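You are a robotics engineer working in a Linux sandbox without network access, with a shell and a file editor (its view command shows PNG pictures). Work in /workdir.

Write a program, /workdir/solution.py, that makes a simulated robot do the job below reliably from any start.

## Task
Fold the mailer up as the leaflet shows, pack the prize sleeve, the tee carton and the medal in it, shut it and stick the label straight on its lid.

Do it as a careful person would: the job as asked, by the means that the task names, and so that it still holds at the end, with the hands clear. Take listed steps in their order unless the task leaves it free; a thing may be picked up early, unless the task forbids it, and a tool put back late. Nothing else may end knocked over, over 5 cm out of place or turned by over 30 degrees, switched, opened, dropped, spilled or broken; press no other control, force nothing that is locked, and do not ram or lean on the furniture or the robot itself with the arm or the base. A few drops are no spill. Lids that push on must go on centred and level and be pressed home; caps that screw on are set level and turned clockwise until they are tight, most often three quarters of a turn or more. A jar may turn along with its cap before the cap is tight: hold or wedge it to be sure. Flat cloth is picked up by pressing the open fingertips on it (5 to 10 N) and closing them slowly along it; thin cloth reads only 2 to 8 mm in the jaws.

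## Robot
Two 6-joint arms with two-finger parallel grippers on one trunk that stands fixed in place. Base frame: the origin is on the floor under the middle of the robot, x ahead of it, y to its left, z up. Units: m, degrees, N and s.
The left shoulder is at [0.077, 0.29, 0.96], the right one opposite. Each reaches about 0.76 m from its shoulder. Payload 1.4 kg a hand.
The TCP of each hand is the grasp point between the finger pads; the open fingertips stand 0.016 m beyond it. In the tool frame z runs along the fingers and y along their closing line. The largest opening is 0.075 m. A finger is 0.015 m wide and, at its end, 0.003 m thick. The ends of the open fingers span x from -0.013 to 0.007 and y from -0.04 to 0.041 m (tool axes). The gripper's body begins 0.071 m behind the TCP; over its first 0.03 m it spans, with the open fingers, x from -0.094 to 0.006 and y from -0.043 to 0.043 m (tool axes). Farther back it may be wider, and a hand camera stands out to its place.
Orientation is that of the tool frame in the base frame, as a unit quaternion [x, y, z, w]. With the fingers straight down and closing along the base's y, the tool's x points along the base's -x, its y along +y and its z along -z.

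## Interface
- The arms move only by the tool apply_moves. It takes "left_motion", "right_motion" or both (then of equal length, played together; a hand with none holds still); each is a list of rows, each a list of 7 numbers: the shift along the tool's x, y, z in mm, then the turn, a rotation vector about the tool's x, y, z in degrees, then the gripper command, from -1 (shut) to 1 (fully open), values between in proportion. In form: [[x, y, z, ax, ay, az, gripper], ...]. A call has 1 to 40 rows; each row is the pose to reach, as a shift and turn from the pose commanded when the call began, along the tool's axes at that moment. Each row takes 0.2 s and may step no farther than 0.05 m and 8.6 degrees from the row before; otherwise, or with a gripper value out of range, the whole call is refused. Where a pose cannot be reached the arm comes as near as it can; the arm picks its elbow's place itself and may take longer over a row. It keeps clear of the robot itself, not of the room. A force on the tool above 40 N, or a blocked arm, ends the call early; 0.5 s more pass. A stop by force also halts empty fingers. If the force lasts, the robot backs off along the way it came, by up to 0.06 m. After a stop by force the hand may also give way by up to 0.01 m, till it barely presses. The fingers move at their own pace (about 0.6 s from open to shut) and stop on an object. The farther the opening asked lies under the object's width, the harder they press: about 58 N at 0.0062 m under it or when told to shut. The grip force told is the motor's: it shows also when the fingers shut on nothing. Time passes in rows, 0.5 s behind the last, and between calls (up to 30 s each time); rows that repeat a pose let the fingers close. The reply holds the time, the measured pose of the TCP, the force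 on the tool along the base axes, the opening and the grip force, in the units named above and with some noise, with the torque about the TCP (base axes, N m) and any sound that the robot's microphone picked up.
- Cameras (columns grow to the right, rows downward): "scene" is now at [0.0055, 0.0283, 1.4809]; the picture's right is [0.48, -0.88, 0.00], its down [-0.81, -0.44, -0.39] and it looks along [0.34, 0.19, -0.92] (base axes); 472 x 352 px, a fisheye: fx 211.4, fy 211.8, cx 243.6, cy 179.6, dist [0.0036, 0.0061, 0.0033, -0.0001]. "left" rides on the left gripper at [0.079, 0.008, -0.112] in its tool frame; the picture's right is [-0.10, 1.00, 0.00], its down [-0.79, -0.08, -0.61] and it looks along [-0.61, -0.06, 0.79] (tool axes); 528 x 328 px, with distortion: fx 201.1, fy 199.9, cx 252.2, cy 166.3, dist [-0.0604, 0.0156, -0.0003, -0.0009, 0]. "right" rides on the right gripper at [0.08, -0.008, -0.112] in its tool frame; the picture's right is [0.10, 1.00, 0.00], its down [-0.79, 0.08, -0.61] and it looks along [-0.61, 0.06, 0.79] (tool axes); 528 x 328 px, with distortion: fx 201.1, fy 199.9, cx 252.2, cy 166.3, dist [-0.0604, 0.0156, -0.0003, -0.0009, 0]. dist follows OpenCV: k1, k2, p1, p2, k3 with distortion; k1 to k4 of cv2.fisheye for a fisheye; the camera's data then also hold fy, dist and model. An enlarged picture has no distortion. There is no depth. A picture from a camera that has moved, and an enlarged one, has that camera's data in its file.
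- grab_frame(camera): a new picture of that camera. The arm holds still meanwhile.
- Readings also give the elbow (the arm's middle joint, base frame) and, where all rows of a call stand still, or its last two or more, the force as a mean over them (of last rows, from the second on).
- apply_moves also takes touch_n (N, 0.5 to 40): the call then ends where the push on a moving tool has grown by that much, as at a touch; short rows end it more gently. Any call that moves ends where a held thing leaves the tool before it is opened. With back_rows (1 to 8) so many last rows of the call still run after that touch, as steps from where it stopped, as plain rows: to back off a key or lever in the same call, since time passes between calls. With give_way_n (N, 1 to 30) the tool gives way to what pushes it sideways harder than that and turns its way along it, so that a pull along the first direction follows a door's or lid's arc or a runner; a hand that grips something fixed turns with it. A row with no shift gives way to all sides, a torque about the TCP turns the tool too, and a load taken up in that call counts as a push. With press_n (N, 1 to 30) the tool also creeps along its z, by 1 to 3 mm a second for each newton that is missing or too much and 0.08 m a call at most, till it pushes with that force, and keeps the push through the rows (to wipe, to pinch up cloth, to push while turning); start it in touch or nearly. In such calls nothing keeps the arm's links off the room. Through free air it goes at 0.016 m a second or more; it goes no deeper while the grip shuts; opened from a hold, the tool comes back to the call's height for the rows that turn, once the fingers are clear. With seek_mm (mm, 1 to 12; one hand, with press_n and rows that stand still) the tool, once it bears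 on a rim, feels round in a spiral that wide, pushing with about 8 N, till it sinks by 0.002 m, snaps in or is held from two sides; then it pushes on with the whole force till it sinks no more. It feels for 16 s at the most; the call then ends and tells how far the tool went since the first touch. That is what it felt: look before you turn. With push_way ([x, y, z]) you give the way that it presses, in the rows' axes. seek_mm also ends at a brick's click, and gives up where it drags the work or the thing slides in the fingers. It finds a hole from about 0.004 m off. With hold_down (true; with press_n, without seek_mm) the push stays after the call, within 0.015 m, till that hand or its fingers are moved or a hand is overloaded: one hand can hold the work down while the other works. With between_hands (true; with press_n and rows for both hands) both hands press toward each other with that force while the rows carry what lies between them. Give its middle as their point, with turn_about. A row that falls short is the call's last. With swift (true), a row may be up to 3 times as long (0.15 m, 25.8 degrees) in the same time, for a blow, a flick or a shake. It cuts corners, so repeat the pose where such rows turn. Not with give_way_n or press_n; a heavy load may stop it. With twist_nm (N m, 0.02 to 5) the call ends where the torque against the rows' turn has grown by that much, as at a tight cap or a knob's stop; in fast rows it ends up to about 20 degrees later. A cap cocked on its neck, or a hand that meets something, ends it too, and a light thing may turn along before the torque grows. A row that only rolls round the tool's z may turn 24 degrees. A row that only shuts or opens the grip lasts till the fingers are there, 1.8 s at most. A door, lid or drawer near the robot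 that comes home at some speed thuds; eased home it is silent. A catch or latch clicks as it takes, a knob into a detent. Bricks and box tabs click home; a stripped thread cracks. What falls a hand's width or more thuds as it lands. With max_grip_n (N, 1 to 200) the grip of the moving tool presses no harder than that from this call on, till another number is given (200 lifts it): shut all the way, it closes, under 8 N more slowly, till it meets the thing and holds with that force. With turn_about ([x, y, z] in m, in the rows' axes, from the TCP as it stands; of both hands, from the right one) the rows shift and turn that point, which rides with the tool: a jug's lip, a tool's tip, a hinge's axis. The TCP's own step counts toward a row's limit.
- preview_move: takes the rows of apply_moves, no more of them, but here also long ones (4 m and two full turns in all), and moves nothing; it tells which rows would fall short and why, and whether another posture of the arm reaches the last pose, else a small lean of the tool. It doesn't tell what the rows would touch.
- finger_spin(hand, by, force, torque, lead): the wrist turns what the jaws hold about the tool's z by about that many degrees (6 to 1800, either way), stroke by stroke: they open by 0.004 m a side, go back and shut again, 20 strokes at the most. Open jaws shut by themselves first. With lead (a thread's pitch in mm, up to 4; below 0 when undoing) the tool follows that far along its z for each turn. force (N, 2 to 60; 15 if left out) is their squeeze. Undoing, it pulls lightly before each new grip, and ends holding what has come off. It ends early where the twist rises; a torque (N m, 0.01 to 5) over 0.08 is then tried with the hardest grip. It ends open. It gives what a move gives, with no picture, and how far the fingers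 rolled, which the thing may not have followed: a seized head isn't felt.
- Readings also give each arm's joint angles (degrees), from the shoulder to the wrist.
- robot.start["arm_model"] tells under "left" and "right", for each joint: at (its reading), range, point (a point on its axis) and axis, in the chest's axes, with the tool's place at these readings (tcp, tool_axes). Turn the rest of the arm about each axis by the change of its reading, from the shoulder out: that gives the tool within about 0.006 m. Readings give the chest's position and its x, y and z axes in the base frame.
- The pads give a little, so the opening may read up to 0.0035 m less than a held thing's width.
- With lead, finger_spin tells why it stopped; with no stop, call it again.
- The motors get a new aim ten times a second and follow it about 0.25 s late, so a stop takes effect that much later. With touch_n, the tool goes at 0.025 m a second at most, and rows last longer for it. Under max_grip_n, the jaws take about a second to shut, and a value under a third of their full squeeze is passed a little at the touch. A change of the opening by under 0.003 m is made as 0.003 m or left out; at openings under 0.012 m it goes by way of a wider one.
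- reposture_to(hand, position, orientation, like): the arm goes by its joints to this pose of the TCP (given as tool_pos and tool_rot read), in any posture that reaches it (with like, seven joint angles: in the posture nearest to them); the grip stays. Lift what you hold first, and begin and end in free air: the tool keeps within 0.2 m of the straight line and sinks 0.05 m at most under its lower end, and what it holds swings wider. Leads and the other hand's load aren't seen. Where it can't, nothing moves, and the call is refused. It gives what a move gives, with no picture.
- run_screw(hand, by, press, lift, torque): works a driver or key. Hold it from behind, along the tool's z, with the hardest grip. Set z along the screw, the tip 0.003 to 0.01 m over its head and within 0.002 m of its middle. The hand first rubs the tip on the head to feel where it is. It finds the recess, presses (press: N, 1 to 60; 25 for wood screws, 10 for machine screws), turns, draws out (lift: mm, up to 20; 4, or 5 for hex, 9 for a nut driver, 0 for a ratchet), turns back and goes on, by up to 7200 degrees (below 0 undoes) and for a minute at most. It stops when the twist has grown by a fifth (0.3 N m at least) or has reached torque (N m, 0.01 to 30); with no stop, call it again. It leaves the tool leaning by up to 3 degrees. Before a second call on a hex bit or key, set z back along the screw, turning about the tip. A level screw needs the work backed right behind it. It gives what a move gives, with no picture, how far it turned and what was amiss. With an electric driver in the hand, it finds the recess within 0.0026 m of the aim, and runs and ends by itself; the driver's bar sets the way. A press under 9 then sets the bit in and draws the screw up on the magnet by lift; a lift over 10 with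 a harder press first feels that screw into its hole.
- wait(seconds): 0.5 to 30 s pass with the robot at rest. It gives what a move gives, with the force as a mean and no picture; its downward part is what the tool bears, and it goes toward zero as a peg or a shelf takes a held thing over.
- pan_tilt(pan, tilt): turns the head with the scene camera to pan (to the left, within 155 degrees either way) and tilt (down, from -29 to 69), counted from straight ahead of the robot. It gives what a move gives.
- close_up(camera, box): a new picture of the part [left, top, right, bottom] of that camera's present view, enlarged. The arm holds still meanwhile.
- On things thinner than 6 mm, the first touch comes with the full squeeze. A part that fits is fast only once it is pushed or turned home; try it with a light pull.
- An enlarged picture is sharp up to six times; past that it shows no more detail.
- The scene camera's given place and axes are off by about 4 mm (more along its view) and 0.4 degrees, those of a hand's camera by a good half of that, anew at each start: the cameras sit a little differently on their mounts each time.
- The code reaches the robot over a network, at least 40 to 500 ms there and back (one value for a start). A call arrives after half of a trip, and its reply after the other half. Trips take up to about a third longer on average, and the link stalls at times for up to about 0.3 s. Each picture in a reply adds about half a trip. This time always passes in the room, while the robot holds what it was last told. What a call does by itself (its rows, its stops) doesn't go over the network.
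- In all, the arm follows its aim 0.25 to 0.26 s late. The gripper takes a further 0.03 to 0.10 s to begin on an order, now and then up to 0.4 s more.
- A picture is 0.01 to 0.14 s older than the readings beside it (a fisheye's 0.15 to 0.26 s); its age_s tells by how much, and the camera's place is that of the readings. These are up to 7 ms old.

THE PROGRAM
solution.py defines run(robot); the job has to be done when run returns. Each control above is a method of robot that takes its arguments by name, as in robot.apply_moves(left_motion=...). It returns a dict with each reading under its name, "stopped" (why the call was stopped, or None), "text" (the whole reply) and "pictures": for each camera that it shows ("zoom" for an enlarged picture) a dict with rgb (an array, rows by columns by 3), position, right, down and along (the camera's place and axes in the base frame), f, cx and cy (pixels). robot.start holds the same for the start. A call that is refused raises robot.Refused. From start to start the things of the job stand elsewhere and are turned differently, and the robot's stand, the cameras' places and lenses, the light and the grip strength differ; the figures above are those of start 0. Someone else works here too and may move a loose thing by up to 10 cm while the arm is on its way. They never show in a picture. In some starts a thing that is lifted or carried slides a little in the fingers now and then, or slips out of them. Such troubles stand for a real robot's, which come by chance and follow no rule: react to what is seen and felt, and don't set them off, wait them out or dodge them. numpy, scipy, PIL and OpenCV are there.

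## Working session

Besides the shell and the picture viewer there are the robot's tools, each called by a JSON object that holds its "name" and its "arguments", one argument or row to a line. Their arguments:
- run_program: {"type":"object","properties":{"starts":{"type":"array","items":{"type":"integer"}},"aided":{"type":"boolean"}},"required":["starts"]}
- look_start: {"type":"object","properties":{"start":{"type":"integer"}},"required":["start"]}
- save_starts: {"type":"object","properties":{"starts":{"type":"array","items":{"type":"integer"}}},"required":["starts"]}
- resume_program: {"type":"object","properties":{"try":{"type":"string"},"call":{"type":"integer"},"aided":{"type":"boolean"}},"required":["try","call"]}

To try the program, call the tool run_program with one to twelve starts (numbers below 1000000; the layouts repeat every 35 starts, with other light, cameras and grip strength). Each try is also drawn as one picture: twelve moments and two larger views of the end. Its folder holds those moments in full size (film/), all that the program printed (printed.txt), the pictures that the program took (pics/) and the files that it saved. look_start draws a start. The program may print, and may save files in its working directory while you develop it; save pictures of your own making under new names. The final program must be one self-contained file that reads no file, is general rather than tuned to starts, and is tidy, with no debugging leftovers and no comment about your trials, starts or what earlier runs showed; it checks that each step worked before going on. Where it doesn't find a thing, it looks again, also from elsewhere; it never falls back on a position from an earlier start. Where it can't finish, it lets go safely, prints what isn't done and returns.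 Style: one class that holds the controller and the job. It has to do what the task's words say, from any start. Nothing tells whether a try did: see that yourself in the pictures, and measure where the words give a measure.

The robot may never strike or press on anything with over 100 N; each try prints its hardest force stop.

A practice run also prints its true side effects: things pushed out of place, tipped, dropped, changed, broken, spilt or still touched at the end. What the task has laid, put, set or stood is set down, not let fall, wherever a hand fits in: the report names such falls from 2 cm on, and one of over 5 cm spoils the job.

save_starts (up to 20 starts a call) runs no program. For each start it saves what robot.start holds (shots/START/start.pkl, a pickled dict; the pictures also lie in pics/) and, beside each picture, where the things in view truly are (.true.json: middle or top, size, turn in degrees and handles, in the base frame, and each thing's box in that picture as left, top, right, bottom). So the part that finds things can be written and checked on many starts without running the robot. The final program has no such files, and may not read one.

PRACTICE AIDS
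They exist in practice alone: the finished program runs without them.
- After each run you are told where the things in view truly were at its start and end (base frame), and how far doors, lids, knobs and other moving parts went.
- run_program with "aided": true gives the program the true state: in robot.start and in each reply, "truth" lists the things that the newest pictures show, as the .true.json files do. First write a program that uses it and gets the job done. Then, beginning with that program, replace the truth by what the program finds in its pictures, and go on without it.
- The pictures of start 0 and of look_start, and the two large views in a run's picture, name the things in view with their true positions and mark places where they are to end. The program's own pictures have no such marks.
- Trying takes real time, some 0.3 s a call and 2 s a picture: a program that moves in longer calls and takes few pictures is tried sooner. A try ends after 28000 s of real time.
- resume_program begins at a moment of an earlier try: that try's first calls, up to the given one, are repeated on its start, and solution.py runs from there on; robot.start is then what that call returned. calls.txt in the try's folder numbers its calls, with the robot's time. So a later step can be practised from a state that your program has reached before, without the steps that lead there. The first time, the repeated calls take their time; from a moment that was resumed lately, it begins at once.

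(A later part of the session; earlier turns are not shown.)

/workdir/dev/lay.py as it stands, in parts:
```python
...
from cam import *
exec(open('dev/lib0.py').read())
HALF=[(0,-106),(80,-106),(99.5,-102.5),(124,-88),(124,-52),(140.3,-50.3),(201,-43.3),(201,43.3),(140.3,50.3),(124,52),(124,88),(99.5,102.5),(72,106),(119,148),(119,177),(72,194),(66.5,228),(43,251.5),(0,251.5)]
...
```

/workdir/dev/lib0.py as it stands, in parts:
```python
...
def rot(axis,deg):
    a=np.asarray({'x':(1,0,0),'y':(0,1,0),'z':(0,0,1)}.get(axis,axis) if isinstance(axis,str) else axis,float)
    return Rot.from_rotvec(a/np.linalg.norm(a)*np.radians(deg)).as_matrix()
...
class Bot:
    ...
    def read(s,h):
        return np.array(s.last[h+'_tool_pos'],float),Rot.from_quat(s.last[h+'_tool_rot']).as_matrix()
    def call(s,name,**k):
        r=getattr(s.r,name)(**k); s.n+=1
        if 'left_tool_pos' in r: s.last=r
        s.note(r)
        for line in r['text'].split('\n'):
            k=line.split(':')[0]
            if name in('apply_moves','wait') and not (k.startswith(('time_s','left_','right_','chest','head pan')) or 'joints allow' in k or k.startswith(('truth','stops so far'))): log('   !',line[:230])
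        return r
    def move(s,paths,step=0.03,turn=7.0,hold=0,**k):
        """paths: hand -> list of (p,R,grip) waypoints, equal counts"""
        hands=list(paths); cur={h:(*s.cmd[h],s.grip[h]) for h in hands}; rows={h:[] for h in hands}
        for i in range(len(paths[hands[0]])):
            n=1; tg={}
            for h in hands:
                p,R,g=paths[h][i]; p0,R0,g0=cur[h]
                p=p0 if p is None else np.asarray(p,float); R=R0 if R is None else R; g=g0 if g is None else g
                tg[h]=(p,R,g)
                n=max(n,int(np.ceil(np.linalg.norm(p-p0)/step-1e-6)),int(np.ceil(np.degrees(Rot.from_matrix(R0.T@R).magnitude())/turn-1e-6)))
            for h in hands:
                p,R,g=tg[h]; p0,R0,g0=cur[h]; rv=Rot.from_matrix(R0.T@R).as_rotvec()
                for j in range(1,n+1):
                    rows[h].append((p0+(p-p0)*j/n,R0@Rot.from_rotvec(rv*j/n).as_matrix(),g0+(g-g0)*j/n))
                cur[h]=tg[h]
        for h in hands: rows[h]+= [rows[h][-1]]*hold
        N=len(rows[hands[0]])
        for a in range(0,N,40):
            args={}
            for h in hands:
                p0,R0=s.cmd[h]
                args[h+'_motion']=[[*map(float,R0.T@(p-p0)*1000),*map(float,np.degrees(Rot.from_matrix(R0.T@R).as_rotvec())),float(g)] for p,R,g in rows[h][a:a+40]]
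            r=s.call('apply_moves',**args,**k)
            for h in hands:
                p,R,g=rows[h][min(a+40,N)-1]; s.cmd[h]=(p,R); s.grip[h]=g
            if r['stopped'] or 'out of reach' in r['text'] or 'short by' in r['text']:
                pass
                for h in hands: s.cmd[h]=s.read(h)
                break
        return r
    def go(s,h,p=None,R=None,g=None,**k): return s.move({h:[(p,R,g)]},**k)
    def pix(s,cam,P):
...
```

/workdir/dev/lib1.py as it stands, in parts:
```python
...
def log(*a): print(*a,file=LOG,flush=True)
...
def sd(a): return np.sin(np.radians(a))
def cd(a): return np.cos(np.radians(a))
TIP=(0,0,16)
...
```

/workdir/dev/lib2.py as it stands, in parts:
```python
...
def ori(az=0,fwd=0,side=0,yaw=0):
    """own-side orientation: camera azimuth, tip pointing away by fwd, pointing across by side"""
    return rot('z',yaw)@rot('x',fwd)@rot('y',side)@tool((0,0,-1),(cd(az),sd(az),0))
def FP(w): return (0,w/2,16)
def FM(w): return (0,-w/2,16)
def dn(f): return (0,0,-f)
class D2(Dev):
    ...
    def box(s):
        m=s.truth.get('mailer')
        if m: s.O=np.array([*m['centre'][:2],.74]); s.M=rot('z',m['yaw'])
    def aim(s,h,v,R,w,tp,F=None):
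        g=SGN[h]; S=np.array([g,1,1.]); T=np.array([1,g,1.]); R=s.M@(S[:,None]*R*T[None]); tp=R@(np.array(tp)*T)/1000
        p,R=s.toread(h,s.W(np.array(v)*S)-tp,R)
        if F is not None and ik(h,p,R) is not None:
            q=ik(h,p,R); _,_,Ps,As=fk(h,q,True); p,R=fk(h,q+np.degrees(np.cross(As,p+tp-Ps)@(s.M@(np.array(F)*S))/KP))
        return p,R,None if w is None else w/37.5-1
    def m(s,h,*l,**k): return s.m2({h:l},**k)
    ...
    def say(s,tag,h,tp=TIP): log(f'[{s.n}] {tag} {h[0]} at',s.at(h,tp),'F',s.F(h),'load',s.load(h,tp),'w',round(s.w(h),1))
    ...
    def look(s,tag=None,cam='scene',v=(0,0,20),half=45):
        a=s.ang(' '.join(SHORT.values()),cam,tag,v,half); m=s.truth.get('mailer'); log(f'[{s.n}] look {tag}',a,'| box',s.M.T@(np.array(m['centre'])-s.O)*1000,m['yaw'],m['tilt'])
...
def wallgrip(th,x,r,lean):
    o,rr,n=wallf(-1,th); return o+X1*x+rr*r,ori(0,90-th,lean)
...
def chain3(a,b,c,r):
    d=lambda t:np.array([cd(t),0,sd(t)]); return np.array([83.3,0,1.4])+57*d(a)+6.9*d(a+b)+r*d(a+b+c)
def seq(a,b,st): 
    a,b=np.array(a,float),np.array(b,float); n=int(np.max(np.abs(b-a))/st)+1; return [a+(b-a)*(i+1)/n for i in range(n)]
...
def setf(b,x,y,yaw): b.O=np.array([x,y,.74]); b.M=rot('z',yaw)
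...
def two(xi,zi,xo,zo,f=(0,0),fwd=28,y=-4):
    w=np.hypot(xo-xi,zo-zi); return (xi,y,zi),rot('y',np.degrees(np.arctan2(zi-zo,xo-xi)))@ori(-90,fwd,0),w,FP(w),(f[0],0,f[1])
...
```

```bash
cd /workdir; dev/lg 3 400 'v_*sc.png' | sed -E 's/ (Lw|Rw|L|T)=[-0-9.]+//g; s/ F \[.*load/ load/' | cut -c1-130
```

```text
[2] look None F=85.7 Lfe=83.1 Lbe=81.6 | box [0. 0. 2.] -76.0 0
[4] front r at [ 43.9 -51.9  40.4] load [-0.3  0.4 -1.6] w 2.5
[7] look None F=84.8 B=75.3 Lfe=83.1 Rfe=84.1 Rbe=81.2 | box [-6.  5.  2.] -89.0 0
[20] look None F=84.5 Li=4.8 Lfe=83.1 Lbe=81.6 Rfe=84.1 Rbe=81.2 | box [0. 0. 2.] -89.0 0
[32] look None F=84.5 Li=11.5 Lfe=83.1 Lbe=81.6 Rfe=84.1 Rbe=81.2 | box [0. 0. 2.] -89.0 0
[35] grip l at [175.7 -10.6  22.9] load [-0.7 -0.9 -0.9] w 2.1
[37] look None F=84.4 Lo=78.6 Lt=6.9 Li=21.8 Lfe=87.4 Lbe=85.6 Rfe=84.1 Rbe=81.2 | box [0. 1. 2.] -90.0 0
[40] look None F=84.4 B=75.3 Li=13.8 Lfe=83.2 Rfe=84.1 Rbe=81.2 | box [0. 1. 2.] -89.0 0
[43] look a53 F=84.4 Lo=37.7 Li=13.8 Lfe=83.2 Lbe=81.7 Rfe=84.1 Rbe=81.2 | box [0. 1. 2.] -89.0 0
[45] look a85 F=84.4 Lo=62.7 Lt=2.4 Li=14.7 Lfe=84.3 Lbe=81.7 Rfe=84.1 Rbe=81.2 | box [0. 1. 2.] -89.0 0
[47] look a123 F=84.4 Lo=89.1 Lt=5.4 Li=19.1 Lfe=89.3 Lbe=89.1 Rfe=84.1 Rbe=81.2 | box [0. 1. 2.] -89.0 0
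[49] look a155 F=84.4 Lo=90.4 Lt=20.6 Li=34.0 Lfe=90.1 Lbe=90.1 Rfe=84.1 Rbe=81.2 | box [0. 1. 1.] -89.0 0
[50] roll l at [47.1 -3.6 67.8] load [-3.5  1.7 -5.9] w 46.2
[51] look b66 F=84.4 Lo=90.4 Lt=43.9 Li=37.0 Lfe=90.0 Lbe=90.5 Rfe=84.1 Rbe=81.2 | box [0. 1. 1.] -89.0 0
[52] roll l at [46.6 -3.7 53.7] load [-4.6  1.9 -7.9] w 40.4
[53] look b49 F=84.4 Lo=90.4 Lt=60.9 Li=43.7 Lfe=90.0 Lbe=93.9 Rfe=84.1 Rbe=81.2 | box [0. 1. 1.] -89.0 0
[54] roll l at [50.2 -2.6 46.4] load [-5.7  2.4 -8.4] w 33.9
[55] look b39 F=84.4 Lo=90.4 Lt=66.5 Li=55.2 Lfe=90.1 Lbe=95.4 Rfe=84.1 Rbe=81.2 | box [0. 1. 1.] -89.0 0
   ! stopped in row 6 (left hand): the held thing left the tool; the commanded pose is now the measured one
[56] roll l at [60.6 -0.2 36.5] load [-0.  0.  0.] w 22.3
[57] look b23 F=84.4 B=75.5 Lo=90.2 Lt=66.9 Li=85.2 Lfe=89.7 Lbe=94.0 Rfe=84.1 Rbe=81.2 | box [1. 1. 1.] -89.0 0
   ! stopped in row 7 (left hand): the held thing left the tool; the commanded pose is now the measured one
[58] roll l at [64.7  2.5 32.3] load [-0.  0.  0.] w 14.9
[59] look b15 F=84.8 B=75.7 Lo=90.1 Lt=62.5 Li=105.0 Lfe=89.6 Lbe=91.6 Rfe=84.1 Rbe=81.2 | box [4.1 2.9 2. ] -90.0 0
[60] shut l at [74.7  1.9 28.4] load [ -0.8   2.7 -12. ] w 8.5
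[61] look shut F=84.7 B=76.1 Lo=90.3 Lt=60.7 Li=118.9 Lfe=89.8 Lbe=89.9 Rfe=84.1 Rbe=81.2 | box [4.1 2.9 2. ] -90.0 0
   ! right hand out of reach, approached as far as the arm can: row 3 (row 3: the arm would meet the other arm; short by 0.004 m a
[64] lean l at [68.5  3.6 27.4] load [  0.5   2.5 -12.9] w 9.3
[65] look l7 F=84.7 B=77.0 Lo=90.4 Lt=59.5 Li=120.0 Lfe=89.9 Lbe=90.0 Rfe=84.1 | box [6.1 5.9 1. ] -89.0 0
[66] lean l at [60.2  8.9 26.6] load [  1.8   1.6 -10. ] w 11.1
[67] look l14 F=84.7 B=77.2 Lo=90.4 Lt=60.1 Li=119.5 Lfe=90.0 Lbe=90.0 Rfe=84.0 | box [14.2 10.8  1. ] -89.0 0
[68] lean l at [59.8  9.1 24.8] load [  2.    1.7 -10.2] w 14.9
[69] look l21 F=84.7 B=77.4 Lo=90.4 Lt=60.6 Li=119.0 Lfe=90.0 Lbe=90.0 Rfe=84.0 | box [14.2 10.8  1. ] -89.0 0
[70] lean l at [59.4  9.5 22.8] load [  2.4   1.5 -10.1] w 18.7
[71] look l28 F=84.7 B=77.6 Lo=90.4 Lt=60.8 Li=118.8 Lfe=89.9 Lbe=90.0 Rfe=84.0 | box [14.2 10.8  1. ] -89.0 0
[74] look None F=84.7 B=77.6 Lo=78.8 Lt=26.5 Li=93.2 Lfe=87.5 Lbe=86.1 Rfe=83.9 | box [-11.3 -16.8  61. ] -91.0 8
[76] look sc F=84.7 B=77.6 Lo=78.6 Lt=26.4 Li=93.2 Lfe=87.4 Lbe=86.0 Rfe=83.9 | box [-275.  -171.2  170. ] -129.0 29
LIMIT left [ -32.1    5.7  126.5   76.1   76.7 -165.6]
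   ! left hand out of reach, approached as far as the arm can: row 15 (row 15: joint 6 at its end (1 is at the shoulder); short by
   ! the left upper arm leant on something, up to 20 N
LIMIT left [ -32.2   12.6  132.1   63.6   76.8 -165.7]
LIMIT left [ -30.6   14.8  137.5   55.8   76.  -164.2]
LIMIT left [ -30.6   14.8  137.5   55.8   76.  -164.2]
LIMIT left [ -30.6   14.8  137.5   55.8   76.  -164.2]
   ! left hand out of reach, approached as far as the arm can: row 1 (row 1: joint 6 at its end (1 is at the shoulder); short by 0
   ! stopped in row 2 (left hand): the held thing left the tool; the commanded pose is now the measured one
[78] front l at [ 86.3 -20.3 139.4] load [-0.  0.  0.] w 39.6
LIMIT left [ -18.4   12.9  139.1   50.2   67.6 -145.1]
LIMIT left [  -6.1   12.   139.3   42.    61.7 -124. ]
   ! left hand out of reach, approached as far as the arm can: row 2 (row 2: joint 6 at its end (1 is at the shoulder); short by 0
   ! the left upper arm leant on something, up to 6 N
   ! the left upper arm leant on something, up to 11 N
[81] look None F=76.6 B=78.4 Lo=90.5 Lt=56.9 Li=122.5 Lfe=90.0 Lbe=90.0 Rfe=83.8 | box [-105. -212.   67.] 168.0 52
NO IK right [ 27.6 249.3 865. ]
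```

```bash
cd /workdir; python3 - <<'E'
s=open('dev/lib0.py').read()
old=s[s.index("        for a in range(0,N,40):"):s.index("    def go(s,h")]
new='''        a=0
        while a<N:
            args={}
            for h in hands:
                p0,R0=s.cmd[h]; p,R,g=rows[h][a]; n=int(max(np.linalg.norm(p-p0)/.045,np.degrees(Rot.from_matrix(R0.T@R).magnitude())/8.45))
                if n:
                    for h2 in hands:
                        p0,R0=s.cmd[h2]; p,R,g=rows[h2][a]; rv=Rot.from_matrix(R0.T@R).as_rotvec()
                        rows[h2][a:a]=[(p0+(p-p0)*j/(n+1),R0@Rot.from_rotvec(rv*j/(n+1)).as_matrix(),g) for j in range(1,n+1)]
                    N+=n
            for h in hands:
                p0,R0=s.cmd[h]
                args[h+'_motion']=[[*map(float,R0.T@(p-p0)*1000),*map(float,np.degrees(Rot.from_matrix(R0.T@R).as_rotvec())),float(g)] for p,R,g in rows[h][a:a+40]]
            r=s.call('apply_moves',**args,**k)
            for h in hands:
                p,R,g=rows[h][min(a+40,N)-1]; s.cmd[h]=(p,R); s.grip[h]=g
            if r['stopped'] or 'out of reach' in r['text'] or 'short by' in r['text']:
                for h in hands: s.cmd[h]=s.read(h)
                if 'left the tool' not in r['text']: break
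                a+=int(r['text'].split('stopped in row ')[1].split()[0])-40
            a+=40
        return r
'''
open('dev/lib0.py','w').write(s.replace(old,new))
E
cat >> dev/lib2.py <<'E'
def onwall(t,c,r,drop,fx,fz,fwd=28):
    T=90+t+c; p=chain3(90,t,c,r)+1.4*np.array([sd(T),0,-cd(T)]); return two(p[0],p[2],85,p[2]-drop,(fx,fz),fwd)
def roll(b,h,tag=None):
    def beh(a,t,c,r,ln,w,f):
        T=a+t+c; n=np.array([-sd(T),0,cd(T)]); return chain3(a,t,c,r)-n*np.interp(T,[120,200],[5,1.5])-Y1*4,rot('y',ln)@ori(-90,28,0),w,FP(w),n*f
    K=[(20,1,15,33,45,52,0),(35,1,15,33,45,52,0),(60,3,16,28,35,48,1.3),(88,8,20,20,28,40,2.2),(90,35,25,17,28,34,5)]
    v0,R0,w,tp,_=beh(*K[0]); b.m(h,(v0+[45,0,60],R0,w,tp),(v0+[35,0,10],R0,w,tp),(v0,R0,w,tp),hold=1)
    b.m(h,*[beh(*k) for k0,k1 in zip(K,K[1:]) for k in seq(k0,k1,8)],hold=1); b.say('up',h,FP(b.w(h))); b.look(tag and 'up',h)
    K=[(35,25,17,20,-3,-3),(65,28,17,16,-2.5,-7),(100,30,17,11,-3.5,-7),(92,45,30,10,-4,-4),(88,70,34,6,-4,-3),(88,84,36,2,-3,-3)]
    for k0,k1 in zip(K,K[1:]):
        b.m(h,*[onwall(*k) for k in seq(k0,k1,6)],hold=3,step=0.01,turn=3); log('want',onwall(*k1)[0]); b.say('roll',h,FP(b.w(h))); b.look(tag and f'b{k1[0]+k1[1]}',h)
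    b.m(h,((80,-4,22),ori(-90,28,0),0,TIP,dn(4)),hold=5,max_grip_n=25); b.say('shut',h); b.look(tag and 'shut',h)
E
cat > dev/e36.py <<'E'
def run(robot):
    b=D2(robot); b.dz={'left':0,'right':-3}; h,o='left','right'
    setf(b,.41,.02,-90); v,Rv=wallgrip(86,44,36,30); b.cmd[o]=b.aim(o,v,Rv,0,TIP,dn(12))[:2]; b.grip[o]=-1; b.look(); b.box()
    roll(b,h,1)
    b.m(h,((86,-4,24),ori(-90,28,0),70,FM(70)),hold=2); b.look('open',h); b.m(h,((100,-24,100),ori(-90,28,0),70,FM(70)),max_grip_n=200); b.look('sc')
E
dev/mk e36;  python3 dev/dry.py 12 .41 .02 -90; grep -E 'NO IK|LIMIT' /tmp/log.txt | head -5
```

```text
calls 21 time 29
```

```bash
cd /workdir; ls; ls dev; cat dev/mk; cat dev/lg; wc -l dev/*.py; cat dev/lib0.py
```

```text
dev
ov0.png
ov12.png
ov24.png
pics
runs
shots
solution.py
start0
survey.py
t.png
t2.png
bodyfit.py
cal12.py
cam.py
dry.py
e1.py
e10.py
e11.py
e12.py
e13.py
e14.py
e15.py
e16.py
e17.py
e18.py
e19.py
e2.py
e20.py
e21.py
e22.py
e23.py
e24.py
e25.py
e26.py
e27.py
e28.py
e29.py
e3.py
e30.py
e31.py
e32.py
e33.py
e34.py
e35.py
e36.py
e4.py
e5.py
e6.py
e7.py
e8.py
e9.py
fitarm.py
fitarm2.py
fitarm3.py
fitarm4.py
kfit.py
kin.py
kin2.py
ks.py
lagfit.py
lay.py
lay2.py
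lg
lib0.py
lib1.py
lib2.py
mk
mkcal.py
model.py
mont.py
o1.py
pnp.py
pnp12.pkl
pnp14.pkl
pnp18.pkl
q1.py
q2.py
t_kin.py
#!/bin/bash
cd /workdir; cat dev/lib0.py dev/kin2.py dev/cal12.py dev/lib1.py dev/lib2.py $(for f in "$@"; do echo dev/$f.py; done) > solution.py
#!/bin/bash
# usage: lg cols width [glob]  : log and montage of the newest run
d=$(ls -d /workdir/runs/* | tail -1); cd $d; sed 's/ [A-Za-z]*=-\?[01]\.[0-9]\b//g; s/array//' log.txt
[ -n "$1" ] && python3 /workdir/dev/mont.py /workdir/t.png $1 $2 ${3:-v_*.png}
    14 dev/bodyfit.py
    30 dev/cal12.py
    29 dev/cam.py
    36 dev/dry.py
    22 dev/e1.py
    26 dev/e10.py
    10 dev/e11.py
     6 dev/e12.py
    10 dev/e13.py
    37 dev/e14.py
    32 dev/e15.py
    18 dev/e16.py
    26 dev/e17.py
    19 dev/e18.py
    29 dev/e19.py
    14 dev/e2.py
    13 dev/e20.py
    28 dev/e21.py
    32 dev/e22.py
    29 dev/e23.py
    20 dev/e24.py
    21 dev/e25.py
    22 dev/e26.py
    23 dev/e27.py
    23 dev/e28.py
    13 dev/e29.py
    22 dev/e3.py
    15 dev/e30.py
    16 dev/e31.py
    21 dev/e32.py
    26 dev/e33.py
    10 dev/e34.py
     3 dev/e35.py
     5 dev/e36.py
    18 dev/e4.py
    16 dev/e5.py
    22 dev/e6.py
    20 dev/e7.py
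    27 dev/e8.py
    25 dev/e9.py
    24 dev/fitarm.py
    51 dev/fitarm2.py
    39 dev/fitarm3.py
    10 dev/fitarm4.py
    18 dev/kfit.py
    17 dev/kin.py
    36 dev/kin2.py
    10 dev/ks.py
    19 dev/lagfit.py
    22 dev/lay.py
    12 dev/lay2.py
    83 dev/lib0.py
    84 dev/lib1.py
   186 dev/lib2.py
     7 dev/mkcal.py
    67 dev/model.py
    14 dev/mont.py
     7 dev/o1.py
    66 dev/pnp.py
    20 dev/q1.py
    10 dev/q2.py
    11 dev/t_kin.py
  1641 total
import numpy as np, pickle, cv2
from scipy.spatial.transform import Rotation as Rot

def rot(axis,deg):
    a=np.asarray({'x':(1,0,0),'y':(0,1,0),'z':(0,0,1)}.get(axis,axis) if isinstance(axis,str) else axis,float)
    return Rot.from_rotvec(a/np.linalg.norm(a)*np.radians(deg)).as_matrix()
DOWN=np.diag([-1.,1,-1])

class Bot:
    def __init__(s,robot):
        s.r=robot; s.last=robot.start; s.n=0
        s.cmd={h:s.read(h) for h in('left','right')}
        s.grip={h:float(np.clip(s.last[h+'_width']/0.075*2-1,-1,1)) for h in('left','right')}
        s.truth={}; s.note(robot.start)
    def note(s,r):
        for t in r.get('truth',[]) or []: s.truth[t['name']]=t
    def read(s,h):
        return np.array(s.last[h+'_tool_pos'],float),Rot.from_quat(s.last[h+'_tool_rot']).as_matrix()
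    def call(s,name,**k):
        r=getattr(s.r,name)(**k); s.n+=1
        if 'left_tool_pos' in r: s.last=r
        s.note(r)
        for line in r['text'].split('\n'):
            k=line.split(':')[0]
            if name in('apply_moves','wait') and not (k.startswith(('time_s','left_','right_','chest','head pan')) or 'joints allow' in k or k.startswith(('truth','stops so far'))): log('   !',line[:230])
        return r
    def move(s,paths,step=0.03,turn=7.0,hold=0,**k):
        """paths: hand -> list of (p,R,grip) waypoints, equal counts"""
        hands=list(paths); cur={h:(*s.cmd[h],s.grip[h]) for h in hands}; rows={h:[] for h in hands}
        for i in range(len(paths[hands[0]])):
            n=1; tg={}
            for h in hands:
                p,R,g=paths[h][i]; p0,R0,g0=cur[h]
                p=p0 if p is None else np.asarray(p,float); R=R0 if R is None else R; g=g0 if g is None else g
                tg[h]=(p,R,g)
                n=max(n,int(np.ceil(np.linalg.norm(p-p0)/step-1e-6)),int(np.ceil(np.degrees(Rot.from_matrix(R0.T@R).magnitude())/turn-1e-6)))
            for h in hands:
                p,R,g=tg[h]; p0,R0,g0=cur[h]; rv=Rot.from_matrix(R0.T@R).as_rotvec()
                for j in range(1,n+1):
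                    rows[h].append((p0+(p-p0)*j/n,R0@Rot.from_rotvec(rv*j/n).as_matrix(),g0+(g-g0)*j/n))
                cur[h]=tg[h]
        for h in hands: rows[h]+= [rows[h][-1]]*hold
        N=len(rows[hands[0]])
        a=0
        while a<N:
            args={}
            for h in hands:
                p0,R0=s.cmd[h]; p,R,g=rows[h][a]; n=int(max(np.linalg.norm(p-p0)/.045,np.degrees(Rot.from_matrix(R0.T@R).magnitude())/8.45))
                if n:
                    for h2 in hands:
                        p0,R0=s.cmd[h2]; p,R,g=rows[h2][a]; rv=Rot.from_matrix(R0.T@R).as_rotvec()
                        rows[h2][a:a]=[(p0+(p-p0)*j/(n+1),R0@Rot.from_rotvec(rv*j/(n+1)).as_matrix(),g) for j in range(1,n+1)]
                    N+=n
            for h in hands:
                p0,R0=s.cmd[h]
                args[h+'_motion']=[[*map(float,R0.T@(p-p0)*1000),*map(float,np.degrees(Rot.from_matrix(R0.T@R).as_rotvec())),float(g)] for p,R,g in rows[h][a:a+40]]
            r=s.call('apply_moves',**args,**k)
            for h in hands:
                p,R,g=rows[h][min(a+40,N)-1]; s.cmd[h]=(p,R); s.grip[h]=g
            if r['stopped'] or 'out of reach' in r['text'] or 'short by' in r['text']:
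                for h in hands: s.cmd[h]=s.read(h)
                if 'left the tool' not in r['text']: break
                a+=int(r['text'].split('stopped in row ')[1].split()[0])-40
            a+=40
        return r
    def go(s,h,p=None,R=None,g=None,**k): return s.move({h:[(p,R,g)]},**k)
    def pix(s,cam,P):
        d=np.asarray(P)-cam['position']; v=np.array([d@cam['right'],d@cam['down'],d@cam['along']])
        if cam.get('model')=='fisheye':
            r=np.hypot(v[0],v[1]); th=np.arctan2(r,v[2]); k=cam['dist']; t=th*(1+k[0]*th**2+k[1]*th**4+k[2]*th**6+k[3]*th**8)
            return np.array([cam['cx']+cam['f']*t*v[0]/r,cam['cy']+cam['fy']*t*v[1]/r])
        x,y=v[0]/v[2],v[1]/v[2]
        if 'dist' in cam:
            k=cam['dist']; r2=x*x+y*y; f=1+k[0]*r2+k[1]*r2*r2; x,y=x*f,y*f
        return np.array([cam['cx']+cam['f']*x,cam['cy']+cam.get('fy',cam['f'])*y])
    def frame(s,c):
        r=s.call('grab_frame',camera=c); return r['pictures'][c]
    def zoom(s,c,cam,P,half):
        u=s.pix(cam,P)
        H,W=cam['rgb'].shape[:2]
        u=np.clip(u,half,[W-half,H-half])
        r=s.call('close_up',camera=c,box=[int(u[0]-half),int(u[1]-half),int(u[0]+half),int(u[1]+half)])
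        return r['pictures']['zoom']
```

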